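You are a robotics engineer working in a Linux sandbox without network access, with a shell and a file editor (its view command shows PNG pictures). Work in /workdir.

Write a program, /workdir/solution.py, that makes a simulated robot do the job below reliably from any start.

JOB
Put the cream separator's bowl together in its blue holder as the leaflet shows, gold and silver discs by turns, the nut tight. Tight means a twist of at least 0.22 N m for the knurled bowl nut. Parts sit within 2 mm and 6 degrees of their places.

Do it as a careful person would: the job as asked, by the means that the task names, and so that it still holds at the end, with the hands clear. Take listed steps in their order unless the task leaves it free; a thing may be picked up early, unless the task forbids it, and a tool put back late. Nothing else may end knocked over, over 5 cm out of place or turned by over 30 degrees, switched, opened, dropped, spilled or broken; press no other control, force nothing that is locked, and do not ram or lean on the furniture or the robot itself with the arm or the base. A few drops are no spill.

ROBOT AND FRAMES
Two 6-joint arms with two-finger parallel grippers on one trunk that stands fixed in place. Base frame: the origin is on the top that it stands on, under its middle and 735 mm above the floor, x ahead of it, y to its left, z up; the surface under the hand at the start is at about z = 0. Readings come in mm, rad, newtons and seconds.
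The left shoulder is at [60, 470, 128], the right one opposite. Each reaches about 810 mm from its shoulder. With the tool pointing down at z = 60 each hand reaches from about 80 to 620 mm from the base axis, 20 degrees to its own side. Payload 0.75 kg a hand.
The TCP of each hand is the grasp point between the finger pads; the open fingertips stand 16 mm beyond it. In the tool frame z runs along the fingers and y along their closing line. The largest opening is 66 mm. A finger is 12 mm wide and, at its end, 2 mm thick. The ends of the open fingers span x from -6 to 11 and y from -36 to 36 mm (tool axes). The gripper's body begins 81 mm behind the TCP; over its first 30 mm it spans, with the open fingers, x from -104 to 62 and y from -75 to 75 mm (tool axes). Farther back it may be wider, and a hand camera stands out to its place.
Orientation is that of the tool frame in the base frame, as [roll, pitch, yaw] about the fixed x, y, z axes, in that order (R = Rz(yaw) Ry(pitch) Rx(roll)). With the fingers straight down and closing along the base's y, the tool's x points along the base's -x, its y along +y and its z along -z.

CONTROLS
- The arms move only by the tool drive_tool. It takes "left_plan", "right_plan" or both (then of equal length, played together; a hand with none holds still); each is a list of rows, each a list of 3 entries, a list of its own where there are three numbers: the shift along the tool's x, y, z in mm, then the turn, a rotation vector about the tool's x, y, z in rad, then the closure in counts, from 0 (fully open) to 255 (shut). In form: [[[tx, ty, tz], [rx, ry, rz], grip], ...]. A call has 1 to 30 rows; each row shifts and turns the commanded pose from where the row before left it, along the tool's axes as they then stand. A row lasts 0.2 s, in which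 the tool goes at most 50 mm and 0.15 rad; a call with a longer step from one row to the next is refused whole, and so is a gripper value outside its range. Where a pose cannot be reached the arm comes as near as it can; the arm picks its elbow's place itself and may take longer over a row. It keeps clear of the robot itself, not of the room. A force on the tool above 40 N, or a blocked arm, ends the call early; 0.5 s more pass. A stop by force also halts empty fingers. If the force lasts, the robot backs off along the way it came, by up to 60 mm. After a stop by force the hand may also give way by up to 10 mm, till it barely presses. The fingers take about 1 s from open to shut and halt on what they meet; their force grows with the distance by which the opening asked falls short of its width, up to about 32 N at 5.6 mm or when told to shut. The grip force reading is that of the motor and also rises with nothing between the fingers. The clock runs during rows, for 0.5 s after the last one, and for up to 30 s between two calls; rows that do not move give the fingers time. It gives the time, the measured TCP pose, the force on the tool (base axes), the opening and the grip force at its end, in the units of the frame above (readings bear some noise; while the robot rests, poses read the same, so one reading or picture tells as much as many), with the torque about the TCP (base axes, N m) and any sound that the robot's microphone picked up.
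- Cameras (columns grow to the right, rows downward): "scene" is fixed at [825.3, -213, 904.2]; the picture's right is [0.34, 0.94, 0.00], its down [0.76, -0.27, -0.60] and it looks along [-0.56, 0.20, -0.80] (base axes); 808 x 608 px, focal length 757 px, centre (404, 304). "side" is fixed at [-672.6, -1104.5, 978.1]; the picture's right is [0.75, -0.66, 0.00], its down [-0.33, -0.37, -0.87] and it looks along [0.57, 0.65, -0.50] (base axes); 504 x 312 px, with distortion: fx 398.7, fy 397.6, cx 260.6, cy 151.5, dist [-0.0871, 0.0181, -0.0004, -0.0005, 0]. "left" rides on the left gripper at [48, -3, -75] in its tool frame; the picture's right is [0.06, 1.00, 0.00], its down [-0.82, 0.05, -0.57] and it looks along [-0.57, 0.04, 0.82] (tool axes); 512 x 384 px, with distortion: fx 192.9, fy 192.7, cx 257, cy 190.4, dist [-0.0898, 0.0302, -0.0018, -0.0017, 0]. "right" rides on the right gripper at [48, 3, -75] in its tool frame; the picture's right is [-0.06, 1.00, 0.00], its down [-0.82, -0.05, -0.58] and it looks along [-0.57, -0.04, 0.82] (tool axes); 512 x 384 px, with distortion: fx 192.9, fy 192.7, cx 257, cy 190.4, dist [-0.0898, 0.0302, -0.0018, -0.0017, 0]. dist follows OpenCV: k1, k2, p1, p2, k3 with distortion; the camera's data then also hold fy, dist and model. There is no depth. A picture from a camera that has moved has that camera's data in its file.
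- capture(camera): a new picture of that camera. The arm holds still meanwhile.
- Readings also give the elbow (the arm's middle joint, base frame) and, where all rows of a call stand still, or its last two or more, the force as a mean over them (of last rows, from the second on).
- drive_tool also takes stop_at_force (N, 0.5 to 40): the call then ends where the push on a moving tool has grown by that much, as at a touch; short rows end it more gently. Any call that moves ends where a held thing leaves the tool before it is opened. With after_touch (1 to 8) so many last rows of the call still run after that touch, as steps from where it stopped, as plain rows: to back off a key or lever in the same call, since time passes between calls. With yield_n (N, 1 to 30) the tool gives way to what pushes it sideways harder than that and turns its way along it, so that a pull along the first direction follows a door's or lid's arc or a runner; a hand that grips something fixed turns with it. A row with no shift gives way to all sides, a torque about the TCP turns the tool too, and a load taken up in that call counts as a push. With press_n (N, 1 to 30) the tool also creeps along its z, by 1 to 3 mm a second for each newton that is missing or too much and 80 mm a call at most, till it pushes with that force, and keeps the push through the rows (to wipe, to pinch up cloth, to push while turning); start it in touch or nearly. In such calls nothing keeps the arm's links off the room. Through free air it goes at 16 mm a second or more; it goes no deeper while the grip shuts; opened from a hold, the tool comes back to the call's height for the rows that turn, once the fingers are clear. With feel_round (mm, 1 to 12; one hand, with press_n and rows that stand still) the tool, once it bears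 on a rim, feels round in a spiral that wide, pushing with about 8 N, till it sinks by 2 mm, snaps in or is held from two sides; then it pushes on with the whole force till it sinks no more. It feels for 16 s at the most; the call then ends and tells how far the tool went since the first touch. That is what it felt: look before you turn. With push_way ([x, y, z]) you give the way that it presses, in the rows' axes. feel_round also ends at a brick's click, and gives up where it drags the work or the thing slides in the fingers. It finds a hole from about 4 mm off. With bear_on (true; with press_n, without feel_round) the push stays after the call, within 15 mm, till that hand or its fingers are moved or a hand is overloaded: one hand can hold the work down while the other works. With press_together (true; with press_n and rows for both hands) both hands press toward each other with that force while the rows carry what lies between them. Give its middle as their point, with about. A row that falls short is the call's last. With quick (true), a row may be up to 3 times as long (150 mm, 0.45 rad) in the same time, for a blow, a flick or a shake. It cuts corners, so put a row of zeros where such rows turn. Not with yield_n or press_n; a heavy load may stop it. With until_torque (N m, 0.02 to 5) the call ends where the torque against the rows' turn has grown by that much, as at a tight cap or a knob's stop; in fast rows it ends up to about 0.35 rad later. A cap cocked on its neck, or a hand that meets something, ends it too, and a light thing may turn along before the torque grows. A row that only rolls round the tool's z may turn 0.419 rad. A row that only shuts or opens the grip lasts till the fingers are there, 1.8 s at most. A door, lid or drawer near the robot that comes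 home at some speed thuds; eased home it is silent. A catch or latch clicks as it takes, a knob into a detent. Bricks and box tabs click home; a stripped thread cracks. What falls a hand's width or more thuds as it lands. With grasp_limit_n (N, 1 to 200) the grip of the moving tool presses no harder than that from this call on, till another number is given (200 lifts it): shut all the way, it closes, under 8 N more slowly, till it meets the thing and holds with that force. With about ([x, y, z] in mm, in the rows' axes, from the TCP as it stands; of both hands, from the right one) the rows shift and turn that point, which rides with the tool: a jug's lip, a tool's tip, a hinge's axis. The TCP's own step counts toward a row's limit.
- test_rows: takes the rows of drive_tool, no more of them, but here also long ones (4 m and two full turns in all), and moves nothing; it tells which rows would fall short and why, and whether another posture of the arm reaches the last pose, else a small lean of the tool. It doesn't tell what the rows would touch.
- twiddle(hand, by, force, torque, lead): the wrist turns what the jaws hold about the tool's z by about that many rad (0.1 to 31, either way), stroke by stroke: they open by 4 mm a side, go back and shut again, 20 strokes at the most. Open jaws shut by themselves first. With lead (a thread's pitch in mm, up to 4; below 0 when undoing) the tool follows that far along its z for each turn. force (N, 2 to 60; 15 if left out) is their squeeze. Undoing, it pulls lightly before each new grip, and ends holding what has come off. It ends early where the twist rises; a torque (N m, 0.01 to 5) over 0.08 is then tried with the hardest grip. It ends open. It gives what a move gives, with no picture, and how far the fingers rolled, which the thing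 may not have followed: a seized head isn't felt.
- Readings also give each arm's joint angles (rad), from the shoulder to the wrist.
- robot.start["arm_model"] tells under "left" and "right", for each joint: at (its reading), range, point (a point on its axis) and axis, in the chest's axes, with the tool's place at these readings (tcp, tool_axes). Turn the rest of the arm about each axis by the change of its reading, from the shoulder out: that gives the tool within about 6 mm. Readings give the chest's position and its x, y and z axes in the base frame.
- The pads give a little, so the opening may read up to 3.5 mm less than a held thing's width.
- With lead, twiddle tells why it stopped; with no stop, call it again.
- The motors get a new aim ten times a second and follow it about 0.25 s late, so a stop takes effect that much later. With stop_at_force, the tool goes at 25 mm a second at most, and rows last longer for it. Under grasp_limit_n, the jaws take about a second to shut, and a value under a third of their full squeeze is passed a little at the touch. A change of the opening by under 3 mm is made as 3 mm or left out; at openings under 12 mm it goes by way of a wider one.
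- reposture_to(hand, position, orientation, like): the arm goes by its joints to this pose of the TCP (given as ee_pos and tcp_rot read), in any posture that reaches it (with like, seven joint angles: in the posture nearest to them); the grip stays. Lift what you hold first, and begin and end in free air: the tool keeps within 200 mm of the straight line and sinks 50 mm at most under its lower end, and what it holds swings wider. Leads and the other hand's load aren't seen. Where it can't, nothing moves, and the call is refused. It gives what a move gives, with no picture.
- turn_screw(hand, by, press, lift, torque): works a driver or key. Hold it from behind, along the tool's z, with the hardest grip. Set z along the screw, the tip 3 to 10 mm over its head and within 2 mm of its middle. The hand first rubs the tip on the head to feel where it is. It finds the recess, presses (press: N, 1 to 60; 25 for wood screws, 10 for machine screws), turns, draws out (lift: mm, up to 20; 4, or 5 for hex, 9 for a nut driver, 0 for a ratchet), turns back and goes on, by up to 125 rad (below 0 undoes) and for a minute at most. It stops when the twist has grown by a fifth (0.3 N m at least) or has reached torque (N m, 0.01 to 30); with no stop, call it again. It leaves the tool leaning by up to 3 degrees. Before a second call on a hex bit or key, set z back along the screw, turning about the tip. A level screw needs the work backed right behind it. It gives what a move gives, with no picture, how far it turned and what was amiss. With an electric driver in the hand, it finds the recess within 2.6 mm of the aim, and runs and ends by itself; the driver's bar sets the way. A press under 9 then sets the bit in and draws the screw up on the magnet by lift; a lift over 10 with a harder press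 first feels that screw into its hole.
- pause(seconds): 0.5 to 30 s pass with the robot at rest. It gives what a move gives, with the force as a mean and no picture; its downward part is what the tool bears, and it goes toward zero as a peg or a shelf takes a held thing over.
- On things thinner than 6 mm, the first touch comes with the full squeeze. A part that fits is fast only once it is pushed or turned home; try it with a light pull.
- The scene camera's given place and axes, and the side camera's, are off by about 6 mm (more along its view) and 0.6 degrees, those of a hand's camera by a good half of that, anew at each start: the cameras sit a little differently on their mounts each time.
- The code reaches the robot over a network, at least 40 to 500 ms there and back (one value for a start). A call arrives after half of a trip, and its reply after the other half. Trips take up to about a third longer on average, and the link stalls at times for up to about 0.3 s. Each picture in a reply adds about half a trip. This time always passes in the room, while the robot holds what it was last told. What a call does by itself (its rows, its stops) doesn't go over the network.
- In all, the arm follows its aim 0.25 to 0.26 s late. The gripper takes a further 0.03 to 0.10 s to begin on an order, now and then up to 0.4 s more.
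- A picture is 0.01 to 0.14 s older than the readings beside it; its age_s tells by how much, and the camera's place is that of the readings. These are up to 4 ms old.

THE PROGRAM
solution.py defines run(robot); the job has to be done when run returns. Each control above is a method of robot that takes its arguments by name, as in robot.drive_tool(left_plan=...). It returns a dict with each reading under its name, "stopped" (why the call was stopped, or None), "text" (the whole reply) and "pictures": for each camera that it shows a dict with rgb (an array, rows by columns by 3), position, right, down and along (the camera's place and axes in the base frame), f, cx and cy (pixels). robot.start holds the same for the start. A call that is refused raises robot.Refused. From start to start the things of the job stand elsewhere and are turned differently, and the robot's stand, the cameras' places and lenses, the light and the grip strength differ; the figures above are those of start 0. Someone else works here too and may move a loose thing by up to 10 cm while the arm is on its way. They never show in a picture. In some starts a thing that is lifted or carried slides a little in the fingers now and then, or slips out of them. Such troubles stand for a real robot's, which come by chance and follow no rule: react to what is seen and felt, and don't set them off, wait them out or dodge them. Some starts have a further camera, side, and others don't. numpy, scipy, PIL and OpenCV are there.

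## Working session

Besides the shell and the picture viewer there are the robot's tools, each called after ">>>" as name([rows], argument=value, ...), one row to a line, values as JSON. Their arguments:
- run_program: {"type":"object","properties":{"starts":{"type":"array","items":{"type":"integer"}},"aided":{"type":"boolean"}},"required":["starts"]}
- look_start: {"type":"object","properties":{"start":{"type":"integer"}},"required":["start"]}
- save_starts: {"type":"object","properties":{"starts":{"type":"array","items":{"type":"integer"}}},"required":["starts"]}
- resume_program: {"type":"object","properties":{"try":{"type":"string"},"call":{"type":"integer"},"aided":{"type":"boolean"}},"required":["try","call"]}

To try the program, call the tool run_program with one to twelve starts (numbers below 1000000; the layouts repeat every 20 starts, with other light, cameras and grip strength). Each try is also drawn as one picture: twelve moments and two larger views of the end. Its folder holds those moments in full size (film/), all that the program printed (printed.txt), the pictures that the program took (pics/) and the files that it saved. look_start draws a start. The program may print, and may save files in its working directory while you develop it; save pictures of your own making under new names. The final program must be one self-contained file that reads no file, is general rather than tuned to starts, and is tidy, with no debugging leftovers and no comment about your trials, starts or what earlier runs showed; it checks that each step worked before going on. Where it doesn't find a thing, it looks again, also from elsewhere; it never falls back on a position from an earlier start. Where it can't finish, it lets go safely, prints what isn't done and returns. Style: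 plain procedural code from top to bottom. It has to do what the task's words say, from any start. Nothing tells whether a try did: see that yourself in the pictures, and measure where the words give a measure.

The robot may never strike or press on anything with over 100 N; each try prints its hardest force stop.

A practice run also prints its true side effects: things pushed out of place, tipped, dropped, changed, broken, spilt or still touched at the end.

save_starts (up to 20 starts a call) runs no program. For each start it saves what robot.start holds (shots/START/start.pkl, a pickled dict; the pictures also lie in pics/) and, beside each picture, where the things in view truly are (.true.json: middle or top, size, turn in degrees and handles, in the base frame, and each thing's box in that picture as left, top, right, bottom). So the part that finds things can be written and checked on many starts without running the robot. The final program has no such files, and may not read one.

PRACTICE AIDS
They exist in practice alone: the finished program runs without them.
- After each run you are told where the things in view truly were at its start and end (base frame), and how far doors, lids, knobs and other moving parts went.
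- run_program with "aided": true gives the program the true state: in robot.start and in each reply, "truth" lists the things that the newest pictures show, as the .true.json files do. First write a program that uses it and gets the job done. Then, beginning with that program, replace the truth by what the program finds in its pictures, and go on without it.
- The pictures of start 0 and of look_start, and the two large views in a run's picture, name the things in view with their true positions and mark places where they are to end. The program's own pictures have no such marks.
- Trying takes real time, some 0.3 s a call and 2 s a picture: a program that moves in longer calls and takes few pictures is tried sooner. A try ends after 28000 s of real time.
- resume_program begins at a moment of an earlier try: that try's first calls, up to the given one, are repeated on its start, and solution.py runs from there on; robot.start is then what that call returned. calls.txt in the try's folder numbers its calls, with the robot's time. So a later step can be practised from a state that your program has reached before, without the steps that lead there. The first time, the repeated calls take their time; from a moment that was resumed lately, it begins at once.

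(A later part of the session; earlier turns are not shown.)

```bash
cd /workdir; sed -n 620,1250p solution.py
```

```text
        if without is None or without["frame"][2, 3] > 30 or not is_over(fixture, without["frame"][:3, 3]):
            points.append(rectangle(*fixture[2:], 6.0)[:, :3] + [*fixture[:2], 0])
    return np.vstack(points + [carry(frame, skin(kind)) for kind, frame in things_in(cell, without)])


def hand_boxes(width):
    fingers = [np.sort(finger_points(FINGER_BOXES, width, side), axis=1) for side in (-1, 1)]
    return np.vstack(fingers + [BODY_BOXES])


def hand_corners(hand, width):
    return carry(hand, np.vstack([grid(*box.T) for box in hand_boxes(width)]))


def floor_under(points, margin=0.0):
    """The height of the table, the board or the holder under each point; each is taken smaller by the margin."""
    heights = BOARD_TOP * np.all(np.abs(points[:, :2] - BOARD_MIDDLE) < BOARD_HALF - margin, axis=1)
    for half_x, half_y, top in HOLDER_BLOCKS:
        heights[np.all(np.abs(points[:, :2]) + margin < [half_x, half_y], axis=1)] = top
    return heights


def floor_gap(points, margin=0.0):
    return (points[:, 2] - floor_under(points, margin)).min()


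def room_for(hand, width, points):
    """How far the hand at this pose is from the points and from the leaflet."""
    boxes, points = hand_boxes(width)[:, :, None], carry(inv(hand), points)
    gaps = np.maximum(np.maximum(boxes[:, 0] - points, points - boxes[:, 1]), 0)
    x, y, z = hand_corners(hand, width).T
    to_leaflet = np.maximum(LEAFLET_FOOT + LEAFLET_SLOPE * z - x, np.abs(y) - LEAFLET_HALF)
    return min(norm(gaps, axis=2).min(), to_leaflet.min())


# ---------------------------------------------------------------- moving

def play(cell, arm, rows, **options):
    """Runs rows, and sees that they ran as meant and that the hand still has its load. Gives the last reply."""
    for first in range(0, len(rows), 30):
        before = hand_at(arm)
        reply = cell["robot"].drive_tool(**{arm["name"] + "_plan": rows[first:first + 30]}, **options)
        take_readings(arm, reply)
        if reply["stopped"]:
            take_readings(arm, cell["robot"].pause(seconds=1.5))
            arm["lag"] = np.zeros(6)
        part = arm["held"]
        if part and arm["width"] < 0.72 * part["grip"][1]:
            part["frame"], arm["held"] = (hand_at(arm) if reply["stopped"] else before) @ part["in hand"], None
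            raise forget(cell, part, "is not in the hand")
        if reply["stopped"] and not ("until_torque" in options and "torque" in reply["stopped"]):
            raise Trouble(f"the {arm['name']} hand was stopped")
    return reply


def drive(cell, arm, path, pace):
    """Moves through these joint angles, leading each joint by the play that its friction gives it."""
    lag, aims = arm["lag"], [arm["q"] + arm["lag"]]
    for before, after in zip([arm["q"]] + path, path):
        lag = np.where(np.abs(after - before) > JOINT_STILL, np.sign(after - before) * arm["play"], lag)
        aims.append(after + lag)
    frames = [forward(arm, q)[0] for q in aims]
    steps = np.array([twist_of(inv(a) @ b) for a, b in zip(frames, frames[1:])])
    lengths = np.r_[0, np.cumsum(np.maximum(norm(steps[:, :3], axis=1) / pace, norm(steps[:, 3:], axis=1) / 0.13))]
    count = int(np.ceil(lengths[-1] + min(2, lengths[-1]) + 1e-6))
    shares = np.minimum(np.minimum(np.arange(count, 0, -1), np.arange(1, count + 1)), 3)
    marks = np.r_[0, np.cumsum(shares)] / shares.sum() * lengths[-1]
    frames = [forward(arm, q)[0] for q in np.array([np.interp(marks, lengths, q) for q in np.transpose(aims)]).T]
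    steps = [twist_of(inv(a) @ b).tolist() for a, b in zip(frames, frames[1:])]
    rows = [[step[:3], step[3:], arm["grip"]] for step in steps + [[0.0] * 6]]
    play(cell, arm, rows)
    arm["lag"] = np.clip(aims[-1] - arm["q"], -arm["play"], arm["play"])


def ease(cell, arm, shift, pace=4.0):
    """Shifts the hand without turning it, which the arm does more smoothly. Learns the first joint's play."""
    q, lag, play_now = arm["q"], arm["lag"], arm["play"][0]
    goal = joints_for(arm, pose(shift) @ hand_at(arm), q)
    if goal is None:
        raise Trouble(f"the {arm['name']} hand cannot reach its goal")
    swing = goal[0] - q[0]
    lead = np.sign(swing) * play_now - lag[0] if abs(swing) > 2 * JOINT_STILL[0] else 0.0
    step = carry(inv(forward(arm, q)[0]), forward(arm, goal + lead * np.eye(6)[0])[0][:3, 3])
    aim = inverse(arm, forward(arm, q + lag)[0] @ pose(step), q)
    count = 1 + int(norm(step) / pace)
    rows = [[(step / count).tolist(), [0, 0, 0], arm["grip"]]] * count + [[[0, 0, 0], [0, 0, 0], arm["grip"]]]
    if aim is None:
        raise Trouble(f"the {arm['name']} hand cannot reach its goal")
    play(cell, arm, rows)
    arm["lag"] = aim - arm["q"]
    behind, moved = np.sign(swing) * arm["lag"][0], np.sign(swing) * (arm["q"][0] - q[0])
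    if lead and (moved > 0.001 or behind > play_now):
        if abs(lead) > play_now:
            arm["play"][0] = np.clip(play_now + 0.4 * (behind - play_now), 0.002, 0.01)
        arm["lag"][0] = np.sign(swing) * arm["play"][0]
    arm["lag"][0] = np.clip(arm["lag"][0], -arm["play"][0], arm["play"][0])


def drop_if_stuck(arm, shift):
    """How far a shift lowers the hand if the shoulder, having to turn back for it, stays where it is."""
    jacobian = forward(arm, arm["q"])[1]
    change = np.linalg.lstsq(jacobian, np.r_[shift, 0, 0, 0], rcond=None)[0]
    change[1] *= change[1] * arm["lag"][1] > 0
    return -jacobian[2] @ change


def sink(cell, arm, way_to_goal, up=UP, stride=3.0, slack=0.2):
    """Comes down a line in short steps and steers as it goes, till it is there or something holds the hand up.

    The arm's joints keep turning one way all the while, so their friction does not throw the hand aside.
    """
    gains, least_push = [], arm["push"]
    while len(gains) < 60:
        way, before = way_to_goal(), hand_at(arm)[:3, 3]
        depth = -way @ up
        if depth < 0.7:
            return
        step, aside = min(depth, stride), way + depth * up
        aside *= 0.8 * max(0, 1 - slack / (norm(aside) + 1e-9))
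        outward = turn(heading_to(arm, before) * UP) @ [1.0, 0, 0]
        excess = aside @ outward - np.clip(aside @ outward, -0.5 * step, 0.35 * step)
        shift = aside - excess * outward - step * up
        share = max(0.5, min(1, min(depth + 0.7, 1.5 * stride) / max(drop_if_stuck(arm, shift), 1e-6)))
        ease(cell, arm, share * shift, 2.0)
        gains.append((share * step, (before - hand_at(arm)[:3, 3]) @ up))
        asked, made = np.sum(gains[-6:], axis=0)
        least_push = min(least_push, arm["push"])
        bears = arm["push"] > least_push + 10 and gains[-1][1] < 0.4 * gains[-1][0]
        if bears or asked - made > 10 or (len(gains) > 5 and made < 0.5):
            return


def straight(arm, start, goal, q):
    """Joint angles along a straight line, the hand turning the way that its wrist allows."""
    rolls = [wrapped(heading_of(end) - heading_to(arm, end[:3, 3])) for end in (start, goal)]
    first, last = [heading_to(arm, end[:3, 3]) + roll for end, roll in zip((start, goal), rolls)]
    lean = turn(-first * UP) @ start[:3, :3]
    change = turn_of(lean.T @ turn(-last * UP) @ goal[:3, :3])
    count = 1 + int(max(norm(goal[:3, 3] - start[:3, 3]) / 8, abs(last - first) / 0.05, norm(change) / 0.05))
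    path = []
    for t in np.arange(1, count + 1) / count:
        axes = turn((first + t * (last - first)) * UP) @ lean @ turn(t * change)
        q = joints_for(arm, pose(start[:3, 3] + t * (goal[:3, 3] - start[:3, 3]), axes), q)
        if q is None:
            return None
        path.append(q)
    return path


def path_through(arm, frames):
    path = [arm["q"]]
    for start, goal in zip([hand_at(arm)] + frames, frames):
        piece = straight(arm, start, goal, path[-1])
        if piece is None:
            return None
        path += piece
    return path[1:]


def move(cell, arm, goal, pace=20.0):
    path = path_through(arm, [goal])
    if path is None:
        raise Trouble(f"the {arm['name']} hand cannot reach its goal")
    drive(cell, arm, path, pace)


def lowest_point(arm, hand):
    points = [hand_corners(hand, arm["width"])]
    if arm["held"]:
        points.append(carry(hand @ arm["held"]["in hand"], skin(arm["held"]["kind"])))
    return np.vstack(points)[:, 2].min()


def within_reach(arm, hand):
    """The pose itself, or else the nearest one toward the shoulder that the arm reaches."""
    inward = turn(heading_to(arm, hand[:3, 3]) * UP) @ [-1.0, 0, 0]
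    for back in range(0, 200, 10):
        if posture_for(arm, raised(pose(back * inward) @ hand, 4)) is not None:
            return pose(back * inward) @ hand
    return hand


def above(arm, hand):
    """The pose over this one from which the hand and its load pass over everything."""
    return within_reach(arm, raised(hand, max(0, TRAVEL_HEIGHT - lowest_point(arm, hand))))


def route(arm, goal):
    """The joint angles up, across and down to the goal, or None if there is no such way."""
    corners = [above(arm, hand_at(arm)), above(arm, goal), goal]
    return path_through(arm, corners) or path_through(arm, [corners[0], above(arm, rest_pose(arm))] + corners[1:])


def travel(cell, arm, goal):
    path = route(arm, goal)
    if path is None:
        raise Trouble(f"the {arm['name']} hand has no way to its goal")
    drive(cell, arm, path, 28.0 if arm["held"] else 45.0)


def rest_pose(arm):
    shoulder = shoulder_of(arm)
    place = np.array([shoulder[0] + 230, shoulder[1] - np.sign(shoulder[1]) * 60, 220])
    return pose(place, hand_axes(heading_to(arm, place), 0.0))


def rest(cell, arm):
    if norm(hand_at(arm)[:3, 3] - rest_pose(arm)[:3, 3]) > 30:
        travel(cell, arm, rest_pose(arm))


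def open_to(cell, arm, width, **options):
    """Moves the fingers. The joints are slackened first, or the fingers' shake would let them slip on."""
    q, lag = arm["q"], arm["lag"]
    change = -0.7 * np.r_[lag[:3], 0, -lag[1] - lag[2], 0]
    step = carry(inv(forward(arm, q + lag)[0]), forward(arm, q + lag + change)[0][:3, 3])
    rows = [[(step / 2).tolist(), [0, 0, 0], arm["grip"]]] * 2 + [[[0, 0, 0], [0, 0, 0], arm["grip"]]]
    arm["grip"] = int(np.clip(round(255 * (1 - width / FULL_OPENING)), 0, 255))
    play(cell, arm, rows + [[[0, 0, 0], [0, 0, 0], arm["grip"]]] * 3, **options)
    arm["lag"] = np.clip(lag + change + q - arm["q"], -arm["play"], arm["play"])


# ---------------------------------------------------------------- looking

def view_of(arm, shot):
    """A hand camera's picture, with the camera where the arm's calibration puts it."""
    tool = given_camera(shot) @ inv(arm["mount"])
    arm["mount_errors"].append(twist_of(inv(arm["read"]) @ tool))
    refine(arm, tool, arm["q"])
    outlines = [project(shot, carry(inv(arm["lens"]), finger_points(FINGER_OUTLINE, arm["width"], side)))
                for side in (-1, 1)]
    return prepare(shot, camera_at(arm, arm["q"], arm["errors"]), outlines)


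def take_bearing(cell, arm, pic):
    """Corrects the picture's pose, and the arm's calibration, by the board and the holder in it."""
    if arm["held"]:
        arm["held"]["frame"] = pic["pose"] @ inv(arm["lens"]) @ arm["held"]["in hand"]
    found = find_camera(arm, pic, things_in(cell))
    arm["shift"] = np.eye(4)
    if found:
        pic["pose"] = found[0]
        if not arm["held"] and len(arm["sights"]) < 24:
            arm["sights"].append((arm["q"], *found))
            calibrate(arm)
        arm["shift"] = pic["pose"] @ inv(camera_at(arm, arm["q"], arm["errors"]))
    return found is not None


def capture(cell, arm):
    return cell["robot"].capture(camera=arm["name"])["pictures"][arm["name"]]


def look(cell, arm):
    pic = view_of(arm, capture(cell, arm))
    take_bearing(cell, arm, pic)
    return dict(pic, q=arm["q"])


def blue_patches(shot):
    """The middles of blue patches that may be the holder, in the base frame, for several degrees of blueness."""
    red, green, blue = np.moveaxis(cv2.GaussianBlur(shot["rgb"].astype(np.float32), (0, 0), 1.5) + 10, 2, 0)
    middles = []
    for excess in (0.3, 0.15, 0.5, 0.07, 0.03):
        mask = (blue > (1 + excess) * red) & (blue > (1 + excess / 3) * green)
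        count, labels = cv2.connectedComponents(mask.astype(np.uint8))
        for label in np.flatnonzero(np.bincount(labels.ravel(), minlength=count)[1:] > 300) + 1:
            points = on_plane(dict(shot, pose=given_camera(shot)), np.argwhere(labels == label)[:, ::-1], 25.0)
            middle, size, _ = cv2.minAreaRect(points[:, :2].astype(np.float32))
            is_new = all(norm(np.subtract(middle, other[:2])) > 6 for other in middles)
            if 70 < min(size) and max(size) < 220 and norm(middle) < 520 and is_new:
                middles.append(np.r_[middle, 0])
    return middles


def find_holder(cell, arm):
    """Ties the arm to the working frame. Gives False if the holder is not in view."""
    shot = capture(cell, arm)
    for middle in blue_patches(shot):
        arm["stand"] = pose(-middle)
        if take_bearing(cell, arm, view_of(arm, shot)):
            return True
    arm["stand"] = np.eye(4)
    return False


def get_bearings(cell, arm):
    """Finds the fingers and the holder in the arm's camera."""
    locate_fingers(arm, [cell["robot"].start["pictures"][arm["name"]]])
    side = np.sign(arm["point"][1, 1])
    for x, y, heading in FIRST_LOOKS:
        posture = posture_for(arm, pose([x, side * y, 255], hand_axes(-side * heading, 0.0)))
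        drive(cell, arm, list(np.linspace(arm["q"], posture, 8)[1:]), 40.0)
        if find_holder(cell, arm):
            return
    raise Trouble(f"the holder was not found by the {arm['name']} camera")


def study_holder(cell, arm, lift):
    """Looks at the holder from several sides, which calibrates the arm where it matters most."""
    heading, pics = heading_to(arm, np.zeros(3)), []
    for back, height, roll, tilt in [(60, 200, 0.0, 0.25), (50, 165, 0.7, 0.3), (110, 165, -0.1, 0.55),
                                     (40, 165, -0.7, 0.3)]:
        place = turn(heading * UP) @ [-back, 0, height + lift]
        travel(cell, arm, within_reach(arm, pose(place, hand_axes(heading + roll, tilt))))
        pics.append(look(cell, arm))
    return pics


def survey(cell, arm, places):
    """Pictures of the arm's side of the board from these places: x, distance from the middle, heading."""
    side, pics = np.sign(arm["point"][1, 1]), []
    for x, y, heading in places:
        travel(cell, arm, within_reach(arm, pose([x, side * y, 210], hand_axes(-side * heading, 0.0))))
        pics.append(look(cell, arm))
    return pics


# ---------------------------------------------------------------- finding parts

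def best_match(pics, kind, near, frames, things=()):
    """The one of these poses at which the part matches the pictures best, and its score. All are near one pose."""
    totals, counts = 0, 20
    for pic in pics:
        eye = pic["pose"][:3, 3]
        total, count = scan(pic, unhidden(part_edges(kind, near, eye), near, eye, things), frames, 1.2)
        totals, counts = totals + total, counts + count
    scores = totals / np.maximum(counts, 0.8 * counts.max())
    return frames[scores.argmax()], scores.max()


def fit_part(pics, kind, guess, things, shift, lean, reaches=(4, 3, 2, 2, 1.5, 1.5)):
    """Fits a part that is expected within about this shift and lean of the guess."""
    middle = pose(carry(guess, height_of(kind) / 2 * UP))
    spread = np.r_[np.ones(3) * shift, np.ones(3) * lean]

    def placed(u):
        return middle @ twist(u * spread) @ inv(middle) @ guess

    def edges_seen(frame, eye):
        return unhidden(part_edges(kind, frame, eye), frame, eye, things)

    u, _, support, count = fit(pics, edges_seen, placed, np.zeros(6), reaches)
    return placed(u), support if count > 30 else 0.0


def colour_of(pics, kind, frame, things):
    """How red and how yellow a part's upper face is, against the grey of the board."""
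    (r0, z0), (r1, z1) = (PROFILES[kind][k] for k in (FACES[kind] if lean_of(frame) < UPSIDE_DOWN else (0, 1)))
    face = np.vstack([circle(r0 + t * (r1 - r0), z0 + t * (z1 - z0)) for t in (0.35, 0.65)])
    board = np.c_[grid(span(140, 20), span(430, 20)) + BOARD_MIDDLE, np.full(15 * 43, BOARD_TOP)]
    tints = []
    for pic in pics:
        eye, logs = pic["pose"][:3, 3], []
        for points in (carry(frame, unhidden(face, frame, eye, things + [(kind, frame)])[:, :3]), board):
            pixels, _, clear = in_picture(pic, carry(inv(pic["pose"]), points), UP)
            if clear.sum() > 8:
                logs.append(np.log(sample(pic["rgb"], pixels[clear]) + 10.0))
        if len(logs) == 2:
            tints.append(np.median(-np.diff(logs[0]), axis=0) - np.median(-np.diff(logs[1]), axis=0))
    if not tints:
        return None
    red, yellow = np.median(tints, axis=0)
    return red, yellow


def name_of(pics, kind, frame, things):
    """What a part of this shape is called, by its colour; None if no part has that colour."""
    if kind in ("spindle", "distributor", "hood") and lean_of(frame) > 1:
        return kind
    colour = colour_of(pics, kind, frame, things)
    if colour is None:
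        return None
    red, yellow = colour
    shade = "blue" if red < -0.2 else "red" if red > 0.25 + yellow / 2 else "gold" if yellow > 0.3 else "silver"
    return NAMES.get((kind, shade))


def in_the_open(places, things):
    """Which places lie on or beside the board, but not in the holder or in one of the things."""
    free = np.all(np.abs(places[:, :2] - BOARD_MIDDLE) < BOARD_HALF + 170, axis=1)
    free &= np.any(np.abs(places[:, :2]) > HOLDER_BLOCKS[-1][:2], axis=1)
    free &= (places[:, 0] < LEAFLET_FOOT - 10) | (np.abs(places[:, 1]) > LEAFLET_HALF - 20)
    for kind, frame in things:
        free &= norm(places[:, :2] - frame[:2, 3], axis=1) > radius_of(kind)
    return free


def likely_places(pic, kind, marks, things):
    """Where one picture may show these circles of an upright part: the match and the part's place."""
    edges = np.vstack([circle(*PROFILES[kind][k])[::2] for k in marks])
    pixels, top = 2 * np.argwhere(pic["clear"][::2, ::2])[:, ::-1], edges[:, 2].max()
    places = np.vstack([on_plane(pic, pixels, height + top) - top * UP
                        for height in STANDING_HEIGHTS.get(kind, (BOARD_TOP,))])
    places = places[in_the_open(places, things) & (norm(places - pic["pose"][:3, 3], axis=1) < 440)]
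    if not len(places):
        return []
    totals, counts = scan(pic, edges, shifted(np.eye(4), places), 1.0)
    scores, best = totals / np.maximum(counts, 0.8 * len(edges)), []
    while len(best) < (9 if kind == "disc" else 4) and scores.max() > 0.3:
        best.append((scores.max(), places[scores.argmax()], top))
        scores[norm(places[:, :2] - best[-1][1][:2], axis=1) < 20] = -1
    return best


def best_views(pics, point, radius=0.0):
    """The nearest pictures that show a point and so much round it."""
    points = point + circle(radius, 0.0)[:, :3]
    showing = [pic for pic in pics if in_picture(pic, carry(inv(pic["pose"]), points), UP)[2].mean() > 0.8]
    return sorted(showing, key=lambda pic: norm(pic["pose"][:3, 3] - point))[:3]


def likely_lean(pics, kind, place, pivot):
    """The pose of a part that stands here and may lean about a point at this height on its axis."""
    middle = pose(place + pivot * UP)
    leans = grid(span(0.36, 0.06), span(0.36, 0.06), [0.0])
    leans = np.array([middle @ pose(np.zeros(3), turn(lean)) @ pose(-pivot * UP) for lean in leans])
    frames = np.vstack([pose(drop * UP) @ leans for drop in (0, -4, -9)])
    scores = sum(scan(pic, part_edges(kind, pose(place), pic["pose"][:3, 3]), frames, 1.5)[0] for pic in pics)
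    return frames[np.argmax(scores)]


def middle_of(kind, frame):
    return carry(frame, height_of(kind) / 2 * UP)


def can_rest(kind, frame, things):
    """Whether a part can be at this pose: on the floor or on a fixture, and not inside another thing."""
    points, middle = carry(frame, skin(kind)), middle_of(kind, frame)
    apart = all(norm((middle - middle_of(other, place))[:2]) > radius_of(other) + 0.6 * radius_of(kind)
                for other, place in things)
    on_fixture = any(is_over(fixture, middle, 10.0) and points[:, 2].min() < fixture[4] + 5 for fixture in FIXTURES)
    return apart and floor_gap(points, 3.0) > -5 and (floor_gap(points, -3.0) < 6 or on_fixture)


def confirm(views, kind, guesses, things):
    """A list of the one part that is found near the best of these guesses, or an empty list."""
    frame, support = max((fit_part(views, kind, guess, things, 5.0, 0.06) for guess in guesses),
                         key=lambda result: result[1])
    name = name_of(views, kind, frame, things)
    support -= 0.12 / len(views) + 0.2 * min(lean_of(frame), 0.25)
    if name and support > 0.5 and can_rest(kind, frame, things):
        return [{"name": name, "kind": kind, "frame": frame, "support": support, "seated": False}]
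    return []


def standing_parts(pics, kind, things):
    """Fits of an upright part of this shape, wherever the pictures may show one besides the things."""
    places = [found for pic in pics for marks in MARKS[kind] for found in likely_places(pic, kind, marks, things)]
    tried, fits = [], []
    for _, place, pivot in sorted(places, key=lambda found: -found[0]):
        views = best_views(pics, place + pivot * UP)
        if views and all(norm(place + pivot * UP - other) > 4 for other in tried):
            tried.append(place + pivot * UP)
            fits += confirm(views, kind, [pose(place), likely_lean(views, kind, place, pivot)], things)
    return fits


def toppled_poses(kind):
    """The poses in which a toppled part lies on a floor at the origin."""
    size, frames = max(radius_of(kind), height_of(kind) / 2), []
    for lean in TOPPLED_LEANS[kind]:
        for way in np.linspace(0, 2 * np.pi, 1 + int(1.1 * size * np.sin(lean)), endpoint=False):
            frame = pose(np.zeros(3), turn(way * UP) @ turn([0, lean, 0]))
            frames.append(pose(-np.r_[middle_of(kind, frame)[:2], carry(frame, skin(kind))[:, 2].min()]) @ frame)
    return frames


def toppled_parts(pics, kind, things, near, distance):
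    """Fits of a toppled part of this shape, sought tile by tile outward from a place till one is clear."""
    tiles = np.r_[near[:2], 0] + grid(span(distance, 66), span(distance, 66), [0.0])
    tiles = tiles[np.all(np.abs(tiles[:, :2] - BOARD_MIDDLE) < BOARD_HALF + 200, axis=1)]
    shifts, poses, fits = grid(span(35, 3), span(35, 3), [0.0]), toppled_poses(kind), []
    for tile in sorted(tiles, key=lambda tile: norm(tile[:2] - near[:2])):
        views, places = best_views(pics, tile + 25 * UP, 45.0), tile + shifts
        places = places[in_the_open(places, things)]
        if views and len(places):
            places[:, 2] = floor_under(places)
            matches = [best_match(views[:2], kind, pose(tile) @ frame, shifted(frame, places)) for frame in poses]
            for frame, _ in sorted(matches, key=lambda match: -match[1])[:4]:
                fits += confirm(views, kind, [frame], things)
        if any(part["support"] > CLEAR_FIT for part in fits):
            break
    return fits


def missing_names(cell, kind):
    missing = [name for name, _ in STEPS if KINDS[name] == kind]
    for part in cell["parts"]:
        if part["name"] in missing:
            missing.remove(part["name"])
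    return missing


def best_first(fits):
    """The fits from the best down, but for those that show the same thing as a better one."""
    kept = []
    for part in sorted(fits, key=lambda part: -part["support"]):
        middle = middle_of(part["kind"], part["frame"])
        if all(norm((middle - middle_of(other["kind"], other["frame"]))[:2]) > 35 for other in kept):
            kept.append(part)
    return kept


def strayed_parts(pics, kind, things, near, distance):
    """Fits of a part that may stand anywhere or lie toppled within this distance of a place, the best first."""
    fits = best_first(standing_parts(pics, kind, things))
    if fits and fits[0]["support"] > CLEAR_FIT:
        near, distance = fits[0]["frame"][:3, 3], 0.0
    return best_first(fits + toppled_parts(pics, kind, things, near, distance))


def take_stock(cell, pics, kind):
    """Adds the standing parts of this shape that the pictures show, up to the number that the bowl has."""
    if missing_names(cell, kind):
        for part in best_first(standing_parts(pics, kind, things_in(cell))):
            if part["name"] in missing_names(cell, kind):
                cell["parts"].append(part)


def levelled(frame):
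    """The nearest pose that is upright or upside down."""
    return pose(frame[:3, 3], turn_between(frame[:3, 2], np.copysign(UP, frame[2, 2])) @ frame[:3, :3])


def plainest(fits):
    """The first of these fits that is about as good as the best."""
    best = max(support for _, support in fits)
    return next(result for result in fits if result[1] > best - 0.04)


def measure(cell, part, pics, shift):
    """Measures a standing part anew. Gives False if it is not there."""
    kind, things, guess = part["kind"], things_in(cell, part), part["frame"]
    reaches = (8, 6, 4, 3, 2, 1.5, 1.5) if shift > 2 else (3, 2, 1.5, 1.5)
    shifts = grid(span(2.5 * shift, 1.2), span(2.5 * shift, 1.2), [0.0])
    moved, _ = best_match(pics, kind, guess, shifted(guess, shifts), things)
    loose = plainest([fit_part(pics, kind, guess, things, shift, 0.08, reaches),
                      fit_part(pics, kind, moved, things, shift, 0.08)])
    fits = [fit_part(pics, kind, levelled(start), things, shift, 0.001, reaches) for start in (guess, loose[0])]
    frame, support = plainest(fits + [loose])
    part["support"] = support
    if support < 0.55:
        return False
    part["frame"] = frame
    return True


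# ---------------------------------------------------------------- keeping track of parts

def other_arm(cell, arm):
    return next(other for other in cell["arms"] if other is not arm)


def loose_parts(cell, name):
    return [part for part in cell["parts"] if part["name"] == name and not part["seated"]]


def forget(cell, part, why):
    """Notes that a part has gone from where it was, and gives the trouble to be raised."""
    cell["parts"] = [other for other in cell["parts"] if other is not part]
    cell["lost"].append(part)
    return Trouble(f"the {part['name']} {why}")


def look_round(cell, place):
    """Pictures of the surroundings of a place, from several sides."""
    arm = min(cell["arms"], key=lambda arm: norm(shoulder_of(arm)[:2] - place[:2]))
    rest(cell, other_arm(cell, arm))
    pics = []
    for roll, back in [(0.0, 90), (0.8, 30), (0.0, -30), (-0.8, 30)]:
        heading = (heading_to(arm, place) if place[0] > -180 else np.pi) + roll
        x, y, _ = place - turn(heading * UP) @ [back, 0, 0]
        travel(cell, arm, within_reach(arm, pose([np.clip(x, -150, 130), y, 200], hand_axes(heading, 0.0))))
        pics.append(look(cell, arm))
    return pics


def search(cell, pics, kind, near, distance):
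    """Adds the strayed parts that the pictures show. A doubtful one is first looked at from close by."""
    for part in strayed_parts(pics, kind, things_in(cell), near, distance)[:3]:
        middle, views = middle_of(kind, part["frame"]), pics
        if part["name"] not in missing_names(cell, kind):
            continue
        if part["support"] < CLEAR_FIT:
            if any(norm(middle - place) < 12 for place in cell["looked at"]):
                continue
            cell["looked at"].append(middle)
            views = look_round(cell, middle)
            part = next(iter(strayed_parts(views, kind, things_in(cell), middle, 0.0)), None)
        if part and part["name"] in missing_names(cell, kind):
            measure(cell, part, best_views(views, middle_of(kind, part["frame"])) or views, 1.5)
            cell["parts"].append(part)


def seek(cell, name):
    """The handiest loose part of this name. Looks for parts that have gone, and farther afield if need be."""
    cell["looked at"] = []
    while cell["lost"]:
        part = cell["lost"].pop()
        place = middle_of(part["kind"], part["frame"])
        search(cell, look_round(cell, place), part["kind"], place, 200.0)
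    for places in SURVEYS + SURVEYS[:1]:
        for arm in cell["arms"]:
            if not loose_parts(cell, name):
                rest(cell, other_arm(cell, arm))
                place = np.array([0, 280 * np.sign(shoulder_of(arm)[1])])
                search(cell, survey(cell, arm, places), KINDS[name], place, 330.0)
    if not loose_parts(cell, name):
        raise Failure(f"no {name} was found")
    return min(loose_parts(cell, name), key=lambda part: norm(part["frame"][:2, 3]) * (1 + lean_of(part["frame"])))


# ---------------------------------------------------------------- choosing a grip

def grip_of(kind, frame):
    return UPSIDE_DOWN_GRIPS.get(kind, GRIPS[kind]) if lean_of(frame) > UPSIDE_DOWN else GRIPS[kind]


def grip_pose(grip, frame, heading, tilt):
    """The hand's pose for a grip of a part at this frame; heading and tilt are reckoned in the part's axes."""
    height, _, pad_x, pad_z, _ = grip
    if frame[2, 3] < BOARD_TOP + 5 and lean_of(frame) < TOPPLED:
        height = max(height, (FINGERTIP - pad_z) * np.cos(tilt) + 5 * abs(np.sin(tilt)) - 1)
    axes = frame[:3, :3] @ hand_axes(heading, tilt)
    return pose(carry(frame, height * UP) - axes @ [pad_x, 0, pad_z], axes)


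def way_out(frame):
    """The direction in which a part is lifted."""
    return frame[:3, 2] if lean_of(frame) < TOPPLED else UP
```

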